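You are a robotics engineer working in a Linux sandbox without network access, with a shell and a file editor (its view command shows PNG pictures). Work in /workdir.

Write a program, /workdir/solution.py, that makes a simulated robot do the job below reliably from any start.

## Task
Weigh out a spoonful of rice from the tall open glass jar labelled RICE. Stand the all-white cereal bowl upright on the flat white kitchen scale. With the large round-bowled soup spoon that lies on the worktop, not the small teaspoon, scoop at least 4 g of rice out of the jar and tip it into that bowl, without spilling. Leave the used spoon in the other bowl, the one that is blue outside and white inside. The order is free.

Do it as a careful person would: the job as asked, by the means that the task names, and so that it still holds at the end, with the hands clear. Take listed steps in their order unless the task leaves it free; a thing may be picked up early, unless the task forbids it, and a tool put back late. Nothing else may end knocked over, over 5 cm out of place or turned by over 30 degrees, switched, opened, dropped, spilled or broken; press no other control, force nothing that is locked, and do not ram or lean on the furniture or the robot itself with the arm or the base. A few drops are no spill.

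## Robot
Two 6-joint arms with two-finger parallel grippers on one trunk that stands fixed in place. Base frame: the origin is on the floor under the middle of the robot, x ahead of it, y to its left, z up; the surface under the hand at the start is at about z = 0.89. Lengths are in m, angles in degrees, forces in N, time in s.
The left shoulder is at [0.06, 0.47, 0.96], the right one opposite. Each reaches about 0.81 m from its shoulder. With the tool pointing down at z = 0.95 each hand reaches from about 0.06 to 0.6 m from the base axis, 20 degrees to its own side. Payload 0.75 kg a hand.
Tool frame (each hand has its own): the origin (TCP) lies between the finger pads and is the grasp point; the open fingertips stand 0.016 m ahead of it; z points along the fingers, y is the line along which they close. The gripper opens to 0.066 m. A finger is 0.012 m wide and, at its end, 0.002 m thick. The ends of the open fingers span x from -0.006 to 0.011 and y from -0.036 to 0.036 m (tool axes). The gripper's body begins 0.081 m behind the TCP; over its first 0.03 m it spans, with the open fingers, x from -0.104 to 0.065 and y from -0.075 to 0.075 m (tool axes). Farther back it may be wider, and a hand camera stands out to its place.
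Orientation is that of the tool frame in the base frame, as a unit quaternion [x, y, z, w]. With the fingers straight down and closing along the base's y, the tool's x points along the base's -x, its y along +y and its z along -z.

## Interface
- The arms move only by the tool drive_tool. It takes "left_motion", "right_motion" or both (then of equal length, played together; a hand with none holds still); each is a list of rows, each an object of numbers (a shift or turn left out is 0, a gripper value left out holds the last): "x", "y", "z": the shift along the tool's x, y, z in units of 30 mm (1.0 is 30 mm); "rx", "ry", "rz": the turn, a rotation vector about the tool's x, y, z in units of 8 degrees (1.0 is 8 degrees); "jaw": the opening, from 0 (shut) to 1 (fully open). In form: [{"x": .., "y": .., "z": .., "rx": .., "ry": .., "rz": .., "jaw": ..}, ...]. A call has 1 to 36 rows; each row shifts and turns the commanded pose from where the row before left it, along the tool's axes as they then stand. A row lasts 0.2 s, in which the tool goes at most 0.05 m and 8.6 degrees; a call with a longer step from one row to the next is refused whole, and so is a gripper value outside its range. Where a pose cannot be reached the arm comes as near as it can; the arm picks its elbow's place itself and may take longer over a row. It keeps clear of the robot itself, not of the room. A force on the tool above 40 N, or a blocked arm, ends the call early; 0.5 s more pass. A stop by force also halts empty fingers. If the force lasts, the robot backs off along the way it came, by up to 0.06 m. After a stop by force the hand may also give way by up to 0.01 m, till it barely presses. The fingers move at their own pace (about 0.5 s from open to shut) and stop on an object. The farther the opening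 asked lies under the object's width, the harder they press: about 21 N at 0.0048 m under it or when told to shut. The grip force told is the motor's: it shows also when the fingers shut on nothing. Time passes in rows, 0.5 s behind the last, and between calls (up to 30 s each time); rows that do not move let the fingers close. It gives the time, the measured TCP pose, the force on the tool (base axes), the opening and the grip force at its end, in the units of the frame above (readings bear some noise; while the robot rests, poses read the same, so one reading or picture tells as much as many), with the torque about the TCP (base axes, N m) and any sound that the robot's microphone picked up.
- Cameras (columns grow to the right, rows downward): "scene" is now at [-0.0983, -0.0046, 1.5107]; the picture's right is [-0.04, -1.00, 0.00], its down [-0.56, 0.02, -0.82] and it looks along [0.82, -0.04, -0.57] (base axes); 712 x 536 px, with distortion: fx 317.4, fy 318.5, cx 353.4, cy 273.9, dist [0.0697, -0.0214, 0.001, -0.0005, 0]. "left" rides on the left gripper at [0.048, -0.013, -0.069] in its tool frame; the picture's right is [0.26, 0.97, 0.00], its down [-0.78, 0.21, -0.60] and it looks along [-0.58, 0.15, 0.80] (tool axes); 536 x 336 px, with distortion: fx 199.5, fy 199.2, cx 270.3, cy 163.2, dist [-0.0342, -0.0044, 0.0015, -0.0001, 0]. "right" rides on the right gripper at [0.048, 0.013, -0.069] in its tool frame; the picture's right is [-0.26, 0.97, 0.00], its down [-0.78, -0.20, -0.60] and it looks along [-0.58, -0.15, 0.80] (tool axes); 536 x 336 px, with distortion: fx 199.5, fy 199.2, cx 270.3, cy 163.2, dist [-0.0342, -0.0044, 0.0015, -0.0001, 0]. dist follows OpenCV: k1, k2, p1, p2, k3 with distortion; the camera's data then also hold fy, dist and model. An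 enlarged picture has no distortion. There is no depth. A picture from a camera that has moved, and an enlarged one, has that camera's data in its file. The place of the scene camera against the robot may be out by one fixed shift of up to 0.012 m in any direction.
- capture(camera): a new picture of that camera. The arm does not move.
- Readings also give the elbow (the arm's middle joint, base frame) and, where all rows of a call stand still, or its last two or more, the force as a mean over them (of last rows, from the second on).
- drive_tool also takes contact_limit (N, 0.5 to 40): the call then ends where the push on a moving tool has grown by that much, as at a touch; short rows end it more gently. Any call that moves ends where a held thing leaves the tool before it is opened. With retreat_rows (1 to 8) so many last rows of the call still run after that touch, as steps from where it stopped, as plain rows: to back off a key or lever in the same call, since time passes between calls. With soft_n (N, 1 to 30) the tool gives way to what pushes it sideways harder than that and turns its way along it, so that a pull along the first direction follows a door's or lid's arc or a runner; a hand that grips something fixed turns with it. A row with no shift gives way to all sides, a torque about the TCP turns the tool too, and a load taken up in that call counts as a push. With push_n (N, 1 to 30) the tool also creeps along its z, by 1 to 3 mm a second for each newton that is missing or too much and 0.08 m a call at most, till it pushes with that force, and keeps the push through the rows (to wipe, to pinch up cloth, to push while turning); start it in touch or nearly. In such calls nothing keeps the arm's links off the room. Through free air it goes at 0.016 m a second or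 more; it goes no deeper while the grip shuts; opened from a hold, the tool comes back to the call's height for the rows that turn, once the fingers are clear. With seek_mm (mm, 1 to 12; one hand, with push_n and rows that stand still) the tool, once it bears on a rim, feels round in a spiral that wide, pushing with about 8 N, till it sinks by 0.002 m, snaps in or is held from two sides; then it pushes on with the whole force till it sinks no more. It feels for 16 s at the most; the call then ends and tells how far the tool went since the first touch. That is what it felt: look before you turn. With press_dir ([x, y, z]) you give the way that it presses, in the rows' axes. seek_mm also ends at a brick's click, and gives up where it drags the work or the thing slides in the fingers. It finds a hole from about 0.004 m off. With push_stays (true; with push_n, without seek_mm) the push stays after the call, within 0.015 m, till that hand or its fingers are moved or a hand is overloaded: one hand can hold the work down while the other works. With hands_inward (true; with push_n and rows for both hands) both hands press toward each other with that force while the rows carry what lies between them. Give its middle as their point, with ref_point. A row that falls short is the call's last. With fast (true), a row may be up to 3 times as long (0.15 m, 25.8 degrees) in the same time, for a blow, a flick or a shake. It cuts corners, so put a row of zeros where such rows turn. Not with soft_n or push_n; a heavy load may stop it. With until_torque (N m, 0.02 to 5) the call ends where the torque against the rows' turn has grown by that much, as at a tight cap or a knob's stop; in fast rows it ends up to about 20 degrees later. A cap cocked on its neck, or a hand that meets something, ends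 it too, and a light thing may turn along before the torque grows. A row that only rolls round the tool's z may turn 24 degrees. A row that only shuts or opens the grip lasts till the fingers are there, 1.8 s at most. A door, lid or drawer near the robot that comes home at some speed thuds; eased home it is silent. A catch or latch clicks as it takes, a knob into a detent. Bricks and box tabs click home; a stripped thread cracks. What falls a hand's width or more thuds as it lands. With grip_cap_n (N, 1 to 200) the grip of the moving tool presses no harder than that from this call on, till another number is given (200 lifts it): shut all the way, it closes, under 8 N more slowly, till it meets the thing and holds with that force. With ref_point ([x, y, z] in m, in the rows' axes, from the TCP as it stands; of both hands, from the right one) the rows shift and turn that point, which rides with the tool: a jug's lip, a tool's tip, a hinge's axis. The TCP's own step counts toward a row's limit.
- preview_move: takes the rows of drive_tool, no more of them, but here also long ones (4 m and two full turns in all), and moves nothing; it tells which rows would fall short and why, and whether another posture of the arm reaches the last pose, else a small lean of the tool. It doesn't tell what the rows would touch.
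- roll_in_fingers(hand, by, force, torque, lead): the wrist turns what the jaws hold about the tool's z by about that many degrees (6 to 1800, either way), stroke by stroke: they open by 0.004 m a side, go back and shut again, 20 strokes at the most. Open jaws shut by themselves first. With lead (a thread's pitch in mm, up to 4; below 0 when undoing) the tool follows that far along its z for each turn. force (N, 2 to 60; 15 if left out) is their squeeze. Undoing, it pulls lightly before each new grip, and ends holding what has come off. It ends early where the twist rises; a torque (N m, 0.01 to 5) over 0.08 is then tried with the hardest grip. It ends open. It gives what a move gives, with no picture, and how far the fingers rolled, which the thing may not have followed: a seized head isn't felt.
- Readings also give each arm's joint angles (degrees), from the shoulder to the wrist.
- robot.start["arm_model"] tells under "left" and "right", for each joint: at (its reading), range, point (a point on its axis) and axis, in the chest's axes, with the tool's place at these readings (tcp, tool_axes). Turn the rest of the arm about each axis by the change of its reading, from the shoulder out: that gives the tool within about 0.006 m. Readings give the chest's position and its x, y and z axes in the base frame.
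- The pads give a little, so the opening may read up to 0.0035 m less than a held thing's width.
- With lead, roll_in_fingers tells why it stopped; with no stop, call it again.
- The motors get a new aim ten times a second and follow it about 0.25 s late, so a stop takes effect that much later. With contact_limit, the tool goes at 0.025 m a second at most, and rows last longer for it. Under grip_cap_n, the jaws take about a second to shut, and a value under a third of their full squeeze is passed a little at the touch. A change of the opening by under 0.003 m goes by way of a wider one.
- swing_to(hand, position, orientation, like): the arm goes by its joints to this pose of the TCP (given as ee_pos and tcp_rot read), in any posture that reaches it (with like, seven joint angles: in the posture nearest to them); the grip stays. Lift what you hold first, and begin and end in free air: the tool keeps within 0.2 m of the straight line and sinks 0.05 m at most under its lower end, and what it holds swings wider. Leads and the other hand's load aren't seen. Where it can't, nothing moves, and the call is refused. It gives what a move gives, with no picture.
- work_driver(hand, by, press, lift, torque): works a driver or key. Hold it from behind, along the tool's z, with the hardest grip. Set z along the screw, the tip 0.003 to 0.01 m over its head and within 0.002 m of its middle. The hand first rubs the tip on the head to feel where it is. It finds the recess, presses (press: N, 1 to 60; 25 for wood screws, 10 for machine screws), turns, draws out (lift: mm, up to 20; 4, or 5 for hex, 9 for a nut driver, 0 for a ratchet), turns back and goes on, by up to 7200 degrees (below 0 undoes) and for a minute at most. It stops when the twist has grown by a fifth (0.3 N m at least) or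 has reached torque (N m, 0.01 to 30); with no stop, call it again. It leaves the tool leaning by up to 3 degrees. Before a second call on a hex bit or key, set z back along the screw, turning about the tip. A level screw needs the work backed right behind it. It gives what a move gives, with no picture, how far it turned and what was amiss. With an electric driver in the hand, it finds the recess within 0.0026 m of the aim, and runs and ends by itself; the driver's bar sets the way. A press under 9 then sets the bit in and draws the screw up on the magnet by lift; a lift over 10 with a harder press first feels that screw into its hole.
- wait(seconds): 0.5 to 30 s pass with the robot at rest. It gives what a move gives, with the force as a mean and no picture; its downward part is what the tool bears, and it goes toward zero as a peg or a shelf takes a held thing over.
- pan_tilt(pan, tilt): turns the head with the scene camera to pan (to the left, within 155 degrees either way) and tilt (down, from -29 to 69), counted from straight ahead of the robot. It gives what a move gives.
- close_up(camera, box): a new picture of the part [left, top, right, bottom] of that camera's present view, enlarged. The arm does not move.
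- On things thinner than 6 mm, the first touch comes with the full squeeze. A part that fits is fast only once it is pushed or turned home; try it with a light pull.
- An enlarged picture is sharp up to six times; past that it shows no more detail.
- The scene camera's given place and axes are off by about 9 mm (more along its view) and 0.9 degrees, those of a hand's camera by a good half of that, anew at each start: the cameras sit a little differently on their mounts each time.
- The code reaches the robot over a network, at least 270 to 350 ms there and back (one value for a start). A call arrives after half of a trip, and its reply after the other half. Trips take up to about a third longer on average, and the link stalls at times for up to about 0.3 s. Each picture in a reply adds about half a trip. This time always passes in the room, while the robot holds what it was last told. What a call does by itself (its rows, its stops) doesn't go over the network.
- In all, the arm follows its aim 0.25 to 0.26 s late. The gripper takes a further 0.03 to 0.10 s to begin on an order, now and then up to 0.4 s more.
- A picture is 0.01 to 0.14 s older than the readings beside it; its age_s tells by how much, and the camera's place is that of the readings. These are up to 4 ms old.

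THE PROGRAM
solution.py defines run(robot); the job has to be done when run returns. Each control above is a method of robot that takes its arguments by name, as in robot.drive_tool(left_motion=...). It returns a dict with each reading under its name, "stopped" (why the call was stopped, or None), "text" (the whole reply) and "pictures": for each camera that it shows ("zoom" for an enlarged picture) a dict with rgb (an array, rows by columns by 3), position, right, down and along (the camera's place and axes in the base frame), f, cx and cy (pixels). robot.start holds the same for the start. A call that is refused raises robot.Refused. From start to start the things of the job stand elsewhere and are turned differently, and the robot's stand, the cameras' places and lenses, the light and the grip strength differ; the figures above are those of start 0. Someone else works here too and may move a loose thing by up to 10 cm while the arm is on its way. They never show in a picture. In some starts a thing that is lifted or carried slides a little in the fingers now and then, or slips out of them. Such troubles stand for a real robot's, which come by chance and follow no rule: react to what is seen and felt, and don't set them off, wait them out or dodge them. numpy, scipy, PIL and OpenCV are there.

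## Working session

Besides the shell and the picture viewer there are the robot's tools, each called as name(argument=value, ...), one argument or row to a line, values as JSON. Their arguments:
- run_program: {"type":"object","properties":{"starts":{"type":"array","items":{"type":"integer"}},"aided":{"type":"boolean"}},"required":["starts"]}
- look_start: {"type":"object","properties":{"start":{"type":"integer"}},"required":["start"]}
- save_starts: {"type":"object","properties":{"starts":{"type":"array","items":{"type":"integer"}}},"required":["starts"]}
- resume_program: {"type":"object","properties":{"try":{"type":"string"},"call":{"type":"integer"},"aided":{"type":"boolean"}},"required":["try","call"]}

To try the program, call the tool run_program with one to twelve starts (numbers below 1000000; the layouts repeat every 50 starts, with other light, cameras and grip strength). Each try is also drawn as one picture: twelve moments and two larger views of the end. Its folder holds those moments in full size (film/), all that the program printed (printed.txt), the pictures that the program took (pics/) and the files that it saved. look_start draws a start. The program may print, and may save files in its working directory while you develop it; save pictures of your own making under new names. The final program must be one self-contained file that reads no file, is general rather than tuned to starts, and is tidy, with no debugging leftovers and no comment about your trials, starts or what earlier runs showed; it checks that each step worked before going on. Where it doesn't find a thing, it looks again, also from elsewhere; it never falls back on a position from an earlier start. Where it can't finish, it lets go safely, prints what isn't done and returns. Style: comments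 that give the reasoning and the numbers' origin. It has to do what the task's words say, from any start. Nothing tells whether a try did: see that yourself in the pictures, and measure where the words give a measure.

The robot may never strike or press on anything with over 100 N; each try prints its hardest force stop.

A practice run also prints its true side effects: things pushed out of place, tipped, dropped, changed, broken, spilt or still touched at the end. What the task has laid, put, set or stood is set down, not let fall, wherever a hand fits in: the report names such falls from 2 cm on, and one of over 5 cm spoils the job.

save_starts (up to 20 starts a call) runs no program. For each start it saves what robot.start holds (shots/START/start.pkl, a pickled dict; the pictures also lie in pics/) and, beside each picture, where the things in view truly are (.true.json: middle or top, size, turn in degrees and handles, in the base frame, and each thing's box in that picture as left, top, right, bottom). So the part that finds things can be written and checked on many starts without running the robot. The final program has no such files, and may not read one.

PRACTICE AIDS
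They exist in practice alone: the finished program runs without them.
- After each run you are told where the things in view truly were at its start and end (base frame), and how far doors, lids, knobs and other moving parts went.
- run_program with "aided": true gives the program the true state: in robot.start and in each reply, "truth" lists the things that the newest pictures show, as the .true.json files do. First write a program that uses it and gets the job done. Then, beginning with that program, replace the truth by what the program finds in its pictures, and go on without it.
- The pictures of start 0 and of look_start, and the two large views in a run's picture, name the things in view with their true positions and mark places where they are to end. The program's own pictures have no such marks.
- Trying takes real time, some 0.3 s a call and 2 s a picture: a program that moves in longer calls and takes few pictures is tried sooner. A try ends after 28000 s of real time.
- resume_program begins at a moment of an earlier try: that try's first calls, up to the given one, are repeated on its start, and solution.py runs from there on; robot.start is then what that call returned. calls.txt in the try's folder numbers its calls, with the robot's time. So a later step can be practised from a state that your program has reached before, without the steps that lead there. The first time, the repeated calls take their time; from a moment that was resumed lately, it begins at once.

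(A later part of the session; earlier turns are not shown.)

View /workdir/out/a.png

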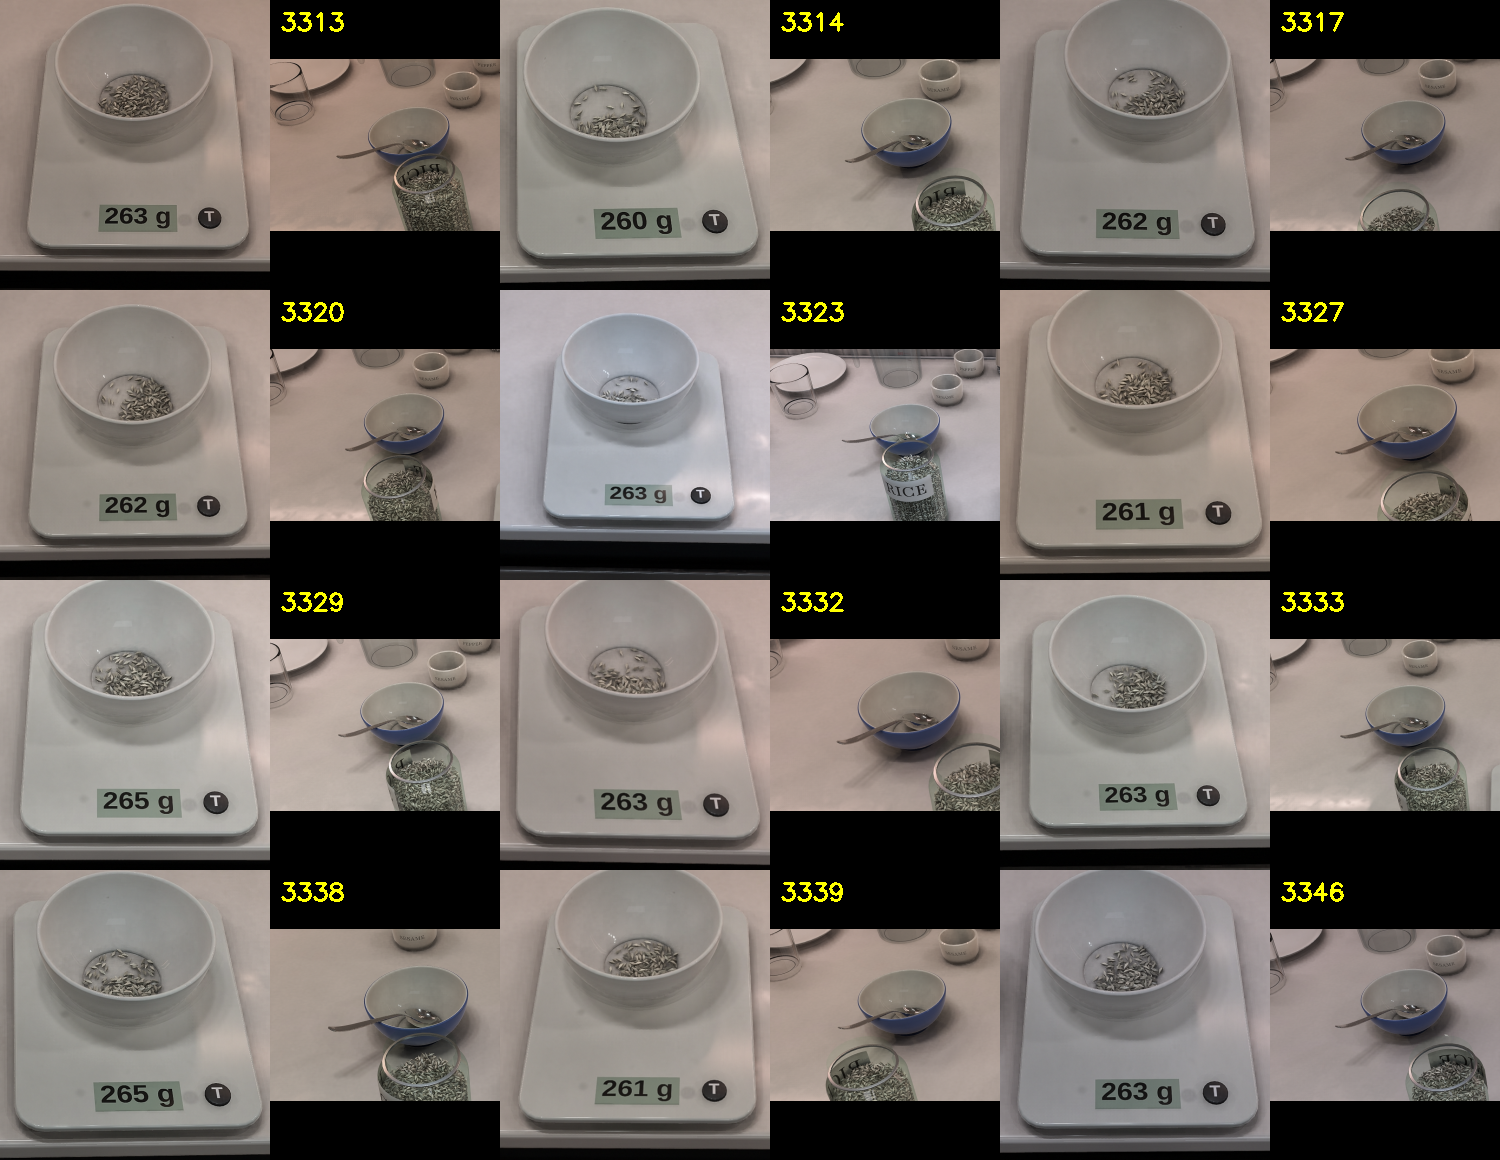

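run_program(
  starts=[3400,3402,3408,3409,3418,3421,3424,3428,3431,3435,3440,3442],
)

```text
start 3400: the program ran to its end; ended at 713 s after 455 calls; force stops 0; side effects: none; picture: runs/060_start3400/film.png
truly, at the start (base frame, m): cereal bowl middle [0.524, -0.337, 0.921], turned 4.0 degrees; kitchen scale pan top [0.428, -0.17, 0.908], turned -90.0 degrees; soup spoon middle [0.484, 0.216, 0.899], turned -28.0 degrees; rice jar middle [0.408, 0.014, 0.969], turned 141.0 degrees; cereal bowl middle [0.593, 0.035, 0.921], turned 71.0 degrees; kitchen scale tare button middle [0.324, -0.225, 0.909], slid to -0.0 (shut 0.0, open 0.002); kitchen scale middle [0.41, -0.17, 0.899], turned -90.0 degrees; mug middle [0.66, 0.452, 0.937], turned -90.0 degrees; teaspoon middle [0.57, 0.7, 0.897], turned -90.0 degrees
truly, at the end (base frame, m): cereal bowl middle [0.429, -0.169, 0.939], turned 23.0 degrees; kitchen scale pan top [0.428, -0.17, 0.908], turned -90.0 degrees; soup spoon middle [0.565, 0.08, 0.946], turned -57.0 degrees; rice jar middle [0.408, 0.014, 0.969], turned 141.0 degrees; cereal bowl middle [0.593, 0.035, 0.921], turned 71.0 degrees; teaspoon middle [0.57, 0.7, 0.897], turned -90.0 degrees
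truly, parts that move: kitchen scale tare button slides from 0 (shut) to 2 (open) mm: -0 at the start, -0 to -0 on the way, -0 at the end; cutlery drawer slides from 0 (shut) to 420 (open) mm: 0 at the start, 0 to 0 on the way, 0 at the end; cloth drawer slides from 0 (shut) to 420 (open) mm: 0 at the start, 0 to 0 on the way, 0 at the end; kettle switch turns from 0 (shut) to 14 (open) degrees: 0 at the start, 0 to 0 on the way, 0 at the end
Looking again: the white bowl isn't where it was seen.
Looking again: a move is out of the left arm's reach.
Looking again: a move is out of the left arm's reach.
Looking again: a move is out of the left arm's reach.
Looking again: a move is out of the left arm's reach.
Looking again: a move is out of the left arm's reach.
Looking again: a move is out of the left arm's reach.
Looking again: a move is out of the left arm's reach.
Looking again: a move is out of the left arm's reach.
Looking again: a move is out of the left arm's reach.
Looking again: a move is out of the left arm's reach.
Looking again: a move is out of the left arm's reach.
Looking again: a move is out of the left arm's reach.
Looking again: a move is out of the left arm's reach.
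Not done: only 0 g of rice are in the white bowl.

start 3402: the program ran to its end; ended at 218 s after 131 calls; force stops 0; side effects: none; picture: runs/060_start3402/film.png
truly, at the start (base frame, m): cereal bowl middle [0.418, -0.259, 0.921], turned -76.0 degrees; kitchen scale pan top [0.378, -0.02, 0.908], turned -90.0 degrees; soup spoon middle [0.381, 0.382, 0.899], turned -114.0 degrees; rice jar middle [0.29, 0.188, 0.969], turned 70.0 degrees; cereal bowl middle [0.536, 0.251, 0.921], turned -3.0 degrees; kitchen scale middle [0.36, -0.02, 0.899], turned -90.0 degrees; kitchen scale tare button middle [0.274, -0.075, 0.909], slid to -0.0 (shut 0.0, open 0.002)
truly, at the end (base frame, m): cereal bowl middle [0.384, -0.022, 0.939], turned -57.0 degrees; kitchen scale pan top [0.378, -0.02, 0.908], turned -90.0 degrees; soup spoon middle [0.487, 0.269, 0.945], turned -23.0 degrees; rice jar middle [0.29, 0.188, 0.969], turned 70.0 degrees; cereal bowl middle [0.536, 0.251, 0.921], turned -3.0 degrees; mug middle [0.61, 0.602, 0.937], turned -90.0 degrees; teaspoon middle [0.52, 0.85, 0.897], turned -90.0 degrees
truly, parts that move: kitchen scale tare button slides from 0 (shut) to 2 (open) mm: -0 at the start, -0 to -0 on the way, -0 at the end; cutlery drawer slides from 0 (shut) to 420 (open) mm: 0 at the start, 0 to 0 on the way, 0 at the end; cloth drawer slides from 0 (shut) to 420 (open) mm: 0 at the start, 0 to 0 on the way, 0 at the end
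Looking again: the white bowl isn't where it was seen.

start 3408: the program ran to its end; ended at 229 s after 133 calls; force stops 0; side effects: none; picture: runs/060_start3408/film.png
truly, at the start (base frame, m): cereal bowl middle [0.495, -0.266, 0.921], turned -58.0 degrees; kitchen scale pan top [0.428, -0.02, 0.908], turned -90.0 degrees; soup spoon middle [0.417, 0.354, 0.899], turned -62.0 degrees; rice jar middle [0.341, 0.123, 0.969], turned -89.0 degrees; cereal bowl middle [0.56, 0.22, 0.921], turned -90.0 degrees; kitchen scale tare button middle [0.324, -0.075, 0.909], slid to -0.0 (shut 0.0, open 0.002); kitchen scale middle [0.41, -0.02, 0.899], turned -90.0 degrees
truly, at the end (base frame, m): cereal bowl middle [0.434, -0.011, 0.939], turned -33.0 degrees; kitchen scale pan top [0.428, -0.02, 0.908], turned -90.0 degrees; soup spoon middle [0.514, 0.244, 0.945], turned -25.0 degrees; rice jar middle [0.341, 0.123, 0.969], turned -89.0 degrees; cereal bowl middle [0.56, 0.22, 0.921], turned -90.0 degrees; over-door hook middle [0.327, -0.778, 0.826], turned -90.0 degrees; tea towel loop middle [0.322, -0.778, 0.797], turned -90.0 degrees
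truly, parts that move: kitchen scale tare button slides from 0 (shut) to 2 (open) mm: -0 at the start, -0 to -0 on the way, -0 at the end; cutlery drawer slides from 0 (shut) to 420 (open) mm: 0 at the start, 0 to 0 on the way, 0 at the end; cloth drawer slides from 0 (shut) to 420 (open) mm: 0 at the start, 0 to 0 on the way, 0 at the end
Looking again: the white bowl isn't where it was seen.

start 3409: the program ran to its end; ended at 216 s after 117 calls; force stops 0; side effects: none; picture: runs/060_start3409/film.png
truly, at the start (base frame, m): cereal bowl middle [0.452, -0.336, 0.921], turned 155.0 degrees; kitchen scale pan top [0.378, -0.02, 0.908], turned -90.0 degrees; soup spoon middle [0.42, 0.372, 0.899], turned -37.0 degrees; rice jar middle [0.428, 0.148, 0.969], turned 41.0 degrees; cereal bowl middle [0.601, 0.196, 0.921], turned -174.0 degrees; kitchen scale tare button middle [0.274, -0.075, 0.909], slid to -0.0 (shut 0.0, open 0.002); kitchen scale middle [0.36, -0.02, 0.899], turned -90.0 degrees
truly, at the end (base frame, m): cereal bowl middle [0.381, -0.024, 0.939], turned -176.0 degrees; kitchen scale pan top [0.378, -0.02, 0.908], turned -90.0 degrees; soup spoon middle [0.56, 0.225, 0.945], turned -37.0 degrees; rice jar middle [0.428, 0.148, 0.969], turned 41.0 degrees; cereal bowl middle [0.601, 0.196, 0.921], turned -174.0 degrees; mug middle [0.61, 0.602, 0.937], turned -90.0 degrees; teaspoon middle [0.52, 0.85, 0.897], turned -90.0 degrees
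truly, parts that move: kitchen scale tare button slides from 0 (shut) to 2 (open) mm: -0 at the start, -0 to -0 on the way, -0 at the end; cutlery drawer slides from 0 (shut) to 420 (open) mm: 0 at the start, 0 to 0 on the way, 0 at the end; cloth drawer slides from 0 (shut) to 420 (open) mm: 0 at the start, 0 to 0 on the way, 0 at the end

start 3418: the program ran to its end; ended at 207 s after 118 calls; force stops 0; side effects: none; picture: runs/060_start3418/film.png
truly, at the start (base frame, m): cereal bowl middle [0.572, -0.332, 0.921], turned 146.0 degrees; kitchen scale pan top [0.428, 0.03, 0.908], turned -90.0 degrees; soup spoon middle [0.421, 0.388, 0.899], turned -63.0 degrees; rice jar middle [0.42, 0.23, 0.969], turned -90.0 degrees; cereal bowl middle [0.659, 0.304, 0.921], turned -32.0 degrees; kitchen scale tare button middle [0.324, -0.025, 0.909], slid to -0.0 (shut 0.0, open 0.002); kitchen scale middle [0.41, 0.03, 0.899], turned -90.0 degrees
truly, at the end (base frame, m): cereal bowl middle [0.426, 0.041, 0.939], turned -170.0 degrees; kitchen scale pan top [0.428, 0.03, 0.908], turned -90.0 degrees; soup spoon middle [0.612, 0.32, 0.945], turned -17.0 degrees; rice jar middle [0.42, 0.23, 0.969], turned -90.0 degrees; cereal bowl middle [0.659, 0.304, 0.921], turned -32.0 degrees; over-door hook middle [0.327, -0.728, 0.826], turned -90.0 degrees; tea towel loop middle [0.322, -0.728, 0.797], turned -90.0 degrees
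truly, parts that move: kitchen scale tare button slides from 0 (shut) to 2 (open) mm: -0 at the start, -0 to -0 on the way, -0 at the end; cutlery drawer slides from 0 (shut) to 420 (open) mm: 0 at the start, 0 to 0 on the way, 0 at the end; cloth drawer slides from 0 (shut) to 420 (open) mm: 0 at the start, 0 to 0 on the way, 0 at the end

start 3421: the program ran to its end; ended at 415 s after 235 calls; force stops 0; side effects: none; picture: runs/060_start3421/film.png
truly, at the start (base frame, m): cereal bowl middle [0.452, -0.325, 0.921], turned 141.0 degrees; kitchen scale pan top [0.428, -0.02, 0.908], turned -90.0 degrees; soup spoon middle [0.432, 0.321, 0.899], turned 75.0 degrees; rice jar middle [0.348, 0.153, 0.969], turned -48.0 degrees; cereal bowl middle [0.56, 0.22, 0.921], turned -90.0 degrees; kitchen scale tare button middle [0.324, -0.075, 0.909], slid to -0.0 (shut 0.0, open 0.002); kitchen scale middle [0.41, -0.02, 0.899], turned -90.0 degrees
truly, at the end (base frame, m): cereal bowl middle [0.433, -0.021, 0.939], turned 165.0 degrees; kitchen scale pan top [0.428, -0.02, 0.908], turned -90.0 degrees; soup spoon middle [0.512, 0.24, 0.945], turned -32.0 degrees; rice jar middle [0.348, 0.153, 0.969], turned -48.0 degrees; cereal bowl middle [0.56, 0.22, 0.921], turned -90.0 degrees; over-door hook middle [0.327, -0.778, 0.826], turned -90.0 degrees; tea towel loop middle [0.322, -0.778, 0.797], turned -90.0 degrees
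truly, parts that move: kitchen scale tare button slides from 0 (shut) to 2 (open) mm: -0 at the start, -0 to -0 on the way, -0 at the end; cutlery drawer slides from 0 (shut) to 420 (open) mm: 0 at the start, 0 to 0 on the way, 0 at the end; cloth drawer slides from 0 (shut) to 420 (open) mm: 0 at the start, 0 to 0 on the way, 0 at the end
Looking again: the left hand missed its grip.

start 3424: the program ran to its end; ended at 193 s after 115 calls; force stops 0; side effects: none; picture: runs/060_start3424/film.png
truly, at the start (base frame, m): cereal bowl middle [0.526, -0.425, 0.921], turned 145.0 degrees; kitchen scale pan top [0.428, -0.07, 0.908], turned -90.0 degrees; soup spoon middle [0.467, 0.317, 0.899], turned -150.0 degrees; rice jar middle [0.38, 0.132, 0.969], turned 132.0 degrees; cereal bowl middle [0.556, 0.147, 0.921], turned -62.0 degrees; kitchen scale tare button middle [0.324, -0.125, 0.909], slid to -0.0 (shut 0.0, open 0.002); kitchen scale middle [0.41, -0.07, 0.899], turned -90.0 degrees
truly, at the end (base frame, m): cereal bowl middle [0.438, -0.074, 0.939], turned 176.0 degrees; soup spoon middle [0.536, 0.191, 0.944], turned -61.0 degrees; rice jar middle [0.38, 0.132, 0.969], turned 132.0 degrees; cereal bowl middle [0.556, 0.147, 0.921], turned -62.0 degrees; over-door hook middle [0.327, -0.828, 0.826], turned -90.0 degrees
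truly, parts that move: kitchen scale tare button slides from 0 (shut) to 2 (open) mm: -0 at the start, -0 to -0 on the way, -0 at the end; cutlery drawer slides from 0 (shut) to 420 (open) mm: 0 at the start, 0 to 0 on the way, 0 at the end; cloth drawer slides from 0 (shut) to 420 (open) mm: 0 at the start, 0 to 0 on the way, 0 at the end

start 3428: the program ran to its end; ended at 301 s after 179 calls; force stops 0; side effects: none; picture: runs/060_start3428/film.png
truly, at the start (base frame, m): cereal bowl middle [0.417, -0.364, 0.921], turned -155.0 degrees; kitchen scale pan top [0.378, -0.02, 0.908], turned -90.0 degrees; soup spoon middle [0.419, 0.333, 0.899], turned 39.0 degrees; rice jar middle [0.354, 0.16, 0.969], turned -80.0 degrees; cereal bowl middle [0.606, 0.202, 0.921], turned -165.0 degrees; kitchen scale tare button middle [0.274, -0.075, 0.909], slid to -0.0 (shut 0.0, open 0.002); kitchen scale middle [0.36, -0.02, 0.899], turned -90.0 degrees
truly, at the end (base frame, m): cereal bowl middle [0.386, -0.021, 0.939], turned -120.0 degrees; kitchen scale pan top [0.378, -0.02, 0.908], turned -90.0 degrees; soup spoon middle [0.56, 0.22, 0.945], turned -22.0 degrees; rice jar middle [0.354, 0.16, 0.969], turned -80.0 degrees; cereal bowl middle [0.606, 0.202, 0.921], turned -165.0 degrees; mug middle [0.61, 0.602, 0.937], turned -90.0 degrees; teaspoon middle [0.52, 0.85, 0.897], turned -90.0 degrees
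truly, parts that move: kitchen scale tare button slides from 0 (shut) to 2 (open) mm: -0 at the start, -0 to -0 on the way, -0 at the end; cutlery drawer slides from 0 (shut) to 420 (open) mm: 0 at the start, 0 to 0 on the way, 0 at the end; cloth drawer slides from 0 (shut) to 420 (open) mm: 0 at the start, 0 to 0 on the way, 0 at the end
Looking again: the spoon isn't where it was seen.

start 3431: the program ran to its end; ended at 364 s after 225 calls; force stops 0; side effects: bowl tipped; bowl was pushed out of place; picture: runs/060_start3431/film.png
truly, at the start (base frame, m): cereal bowl middle [0.395, -0.429, 0.921], turned -147.0 degrees; kitchen scale pan top [0.378, -0.02, 0.908], turned -90.0 degrees; soup spoon middle [0.387, 0.371, 0.899], turned -38.0 degrees; rice jar middle [0.346, 0.181, 0.969], turned -148.0 degrees; cereal bowl middle [0.576, 0.198, 0.921], turned 103.0 degrees; kitchen scale tare button middle [0.274, -0.075, 0.909], slid to -0.0 (shut 0.0, open 0.002); kitchen scale middle [0.36, -0.02, 0.899], turned -90.0 degrees
truly, at the end (base frame, m): cereal bowl middle [0.386, -0.007, 0.939], turned -97.0 degrees; kitchen scale pan top [0.378, -0.02, 0.908], turned -90.0 degrees; soup spoon middle [0.522, 0.265, 0.902], turned -29.0 degrees; rice jar middle [0.346, 0.181, 0.969], turned -148.0 degrees; cereal bowl middle [0.588, 0.217, 0.933], turned 122.0 degrees; over-door hook middle [0.277, -0.778, 0.826], turned -90.0 degrees; mug middle [0.61, 0.602, 0.937], turned -90.0 degrees; tea towel loop middle [0.272, -0.778, 0.797], turned -90.0 degrees; teaspoon middle [0.52, 0.85, 0.897], turned -90.0 degrees
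truly, parts that move: kitchen scale tare button slides from 0 (shut) to 2 (open) mm: -0 at the start, -0 to -0 on the way, -0 at the end; cutlery drawer slides from 0 (shut) to 420 (open) mm: 0 at the start, 0 to 0 on the way, 0 at the end; cloth drawer slides from 0 (shut) to 420 (open) mm: 0 at the start, 0 to 0 on the way, 0 at the end; kettle switch turns from 0 (shut) to 14 (open) degrees: 0 at the start, 0 to 0 on the way, 0 at the end; kettle lid turns from 0 (shut) to 82 (open) degrees: -0 at the start, -0 to -0 on the way, -0 at the end
Looking again: the spoon is no longer where it was.
Looking again: the left hand lost its hold.

start 3435: the program ran to its end; ended at 190 s after 115 calls; force stops 0; side effects: none; picture: runs/060_start3435/film.png
truly, at the start (base frame, m): cereal bowl middle [0.519, -0.312, 0.921], turned -108.0 degrees; kitchen scale pan top [0.428, -0.07, 0.908], turned -90.0 degrees; soup spoon middle [0.455, 0.295, 0.899], turned -143.0 degrees; rice jar middle [0.392, 0.124, 0.969], turned 112.0 degrees; cereal bowl middle [0.643, 0.171, 0.921], turned -100.0 degrees; kitchen scale middle [0.41, -0.07, 0.899], turned -90.0 degrees; kitchen scale tare button middle [0.324, -0.125, 0.909], slid to -0.0 (shut 0.0, open 0.002)
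truly, at the end (base frame, m): cereal bowl middle [0.429, -0.065, 0.939], turned -81.0 degrees; kitchen scale pan top [0.428, -0.07, 0.908], turned -90.0 degrees; soup spoon middle [0.595, 0.196, 0.946], turned -29.0 degrees; rice jar middle [0.392, 0.124, 0.969], turned 112.0 degrees; cereal bowl middle [0.643, 0.171, 0.921], turned -100.0 degrees; over-door hook middle [0.327, -0.828, 0.826], turned -90.0 degrees
truly, parts that move: kitchen scale tare button slides from 0 (shut) to 2 (open) mm: -0 at the start, -0 to -0 on the way, -0 at the end; cutlery drawer slides from 0 (shut) to 420 (open) mm: 0 at the start, 0 to 0 on the way, 0 at the end; cloth drawer slides from 0 (shut) to 420 (open) mm: 0 at the start, 0 to 0 on the way, 0 at the end

start 3440: the program ran to its end; ended at 653 s after 413 calls; force stops 0; side effects: none; picture: runs/060_start3440/film.png
truly, at the start (base frame, m): cereal bowl middle [0.461, -0.293, 0.921], turned -28.0 degrees; kitchen scale pan top [0.428, -0.07, 0.908], turned -90.0 degrees; soup spoon middle [0.452, 0.328, 0.899], turned -124.0 degrees; rice jar middle [0.367, 0.16, 0.969], turned 46.0 degrees; cereal bowl middle [0.612, 0.196, 0.921], turned -98.0 degrees; kitchen scale tare button middle [0.324, -0.125, 0.909], slid to -0.0 (shut 0.0, open 0.002); kitchen scale middle [0.41, -0.07, 0.899], turned -90.0 degrees
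truly, at the end (base frame, m): cereal bowl middle [0.425, -0.067, 0.939], turned 2.0 degrees; kitchen scale pan top [0.428, -0.07, 0.908], turned -90.0 degrees; soup spoon middle [0.558, 0.205, 0.946], turned -9.0 degrees; rice jar middle [0.367, 0.16, 0.969], turned 46.0 degrees; cereal bowl middle [0.612, 0.196, 0.921], turned -98.0 degrees; over-door hook middle [0.327, -0.828, 0.826], turned -90.0 degrees
truly, parts that move: kitchen scale tare button slides from 0 (shut) to 2 (open) mm: -0 at the start, -0 to -0 on the way, -0 at the end; cutlery drawer slides from 0 (shut) to 420 (open) mm: 0 at the start, 0 to 0 on the way, 0 at the end; cloth drawer slides from 0 (shut) to 420 (open) mm: 0 at the start, 0 to 0 on the way, 0 at the end; kettle switch turns from 0 (shut) to 14 (open) degrees: 0 at the start, 0 to 0 on the way, 0 at the end
Looking again: the white bowl isn't where it was seen.
Looking again: the spoon lies askew in the fingers.
Looking again: the left hand lost its hold.
Looking again: the left hand lost its hold.
Looking again: the spoon lies askew in the fingers.
Looking again: the left hand lost its hold.

start 3442: the program ran to its end; ended at 317 s after 199 calls; force stops 0; side effects: none; picture: runs/060_start3442/film.png
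truly, at the start (base frame, m): cereal bowl middle [0.449, -0.316, 0.921], turned 70.0 degrees; kitchen scale pan top [0.378, -0.02, 0.908], turned -90.0 degrees; soup spoon middle [0.374, 0.319, 0.899], turned 94.0 degrees; rice jar middle [0.332, 0.157, 0.969], turned -68.0 degrees; cereal bowl middle [0.568, 0.262, 0.921], turned 123.0 degrees; kitchen scale tare button middle [0.274, -0.075, 0.909], slid to -0.0 (shut 0.0, open 0.002); kitchen scale middle [0.36, -0.02, 0.899], turned -90.0 degrees
truly, at the end (base frame, m): cereal bowl middle [0.365, -0.017, 0.939], turned 92.0 degrees; kitchen scale pan top [0.378, -0.02, 0.908], turned -90.0 degrees; soup spoon middle [0.521, 0.283, 0.945], turned -22.0 degrees; rice jar middle [0.332, 0.157, 0.969], turned -68.0 degrees; cereal bowl middle [0.568, 0.262, 0.921], turned 123.0 degrees; over-door hook middle [0.277, -0.778, 0.826], turned -90.0 degrees; mug middle [0.61, 0.602, 0.937], turned -90.0 degrees; tea towel loop middle [0.272, -0.778, 0.797], turned -90.0 degrees; teaspoon middle [0.52, 0.85, 0.897], turned -90.0 degrees
truly, parts that move: kitchen scale tare button slides from 0 (shut) to 2 (open) mm: -0 at the start, -0 to -0 on the way, -0 at the end; cutlery drawer slides from 0 (shut) to 420 (open) mm: 0 at the start, 0 to 0 on the way, 0 at the end; cloth drawer slides from 0 (shut) to 420 (open) mm: 0 at the start, 0 to 0 on the way, 0 at the end
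Looking again: the white bowl isn't where it was seen.
Looking again: the spoon isn't where it was seen.
Looking again: the left hand lost its hold.
```

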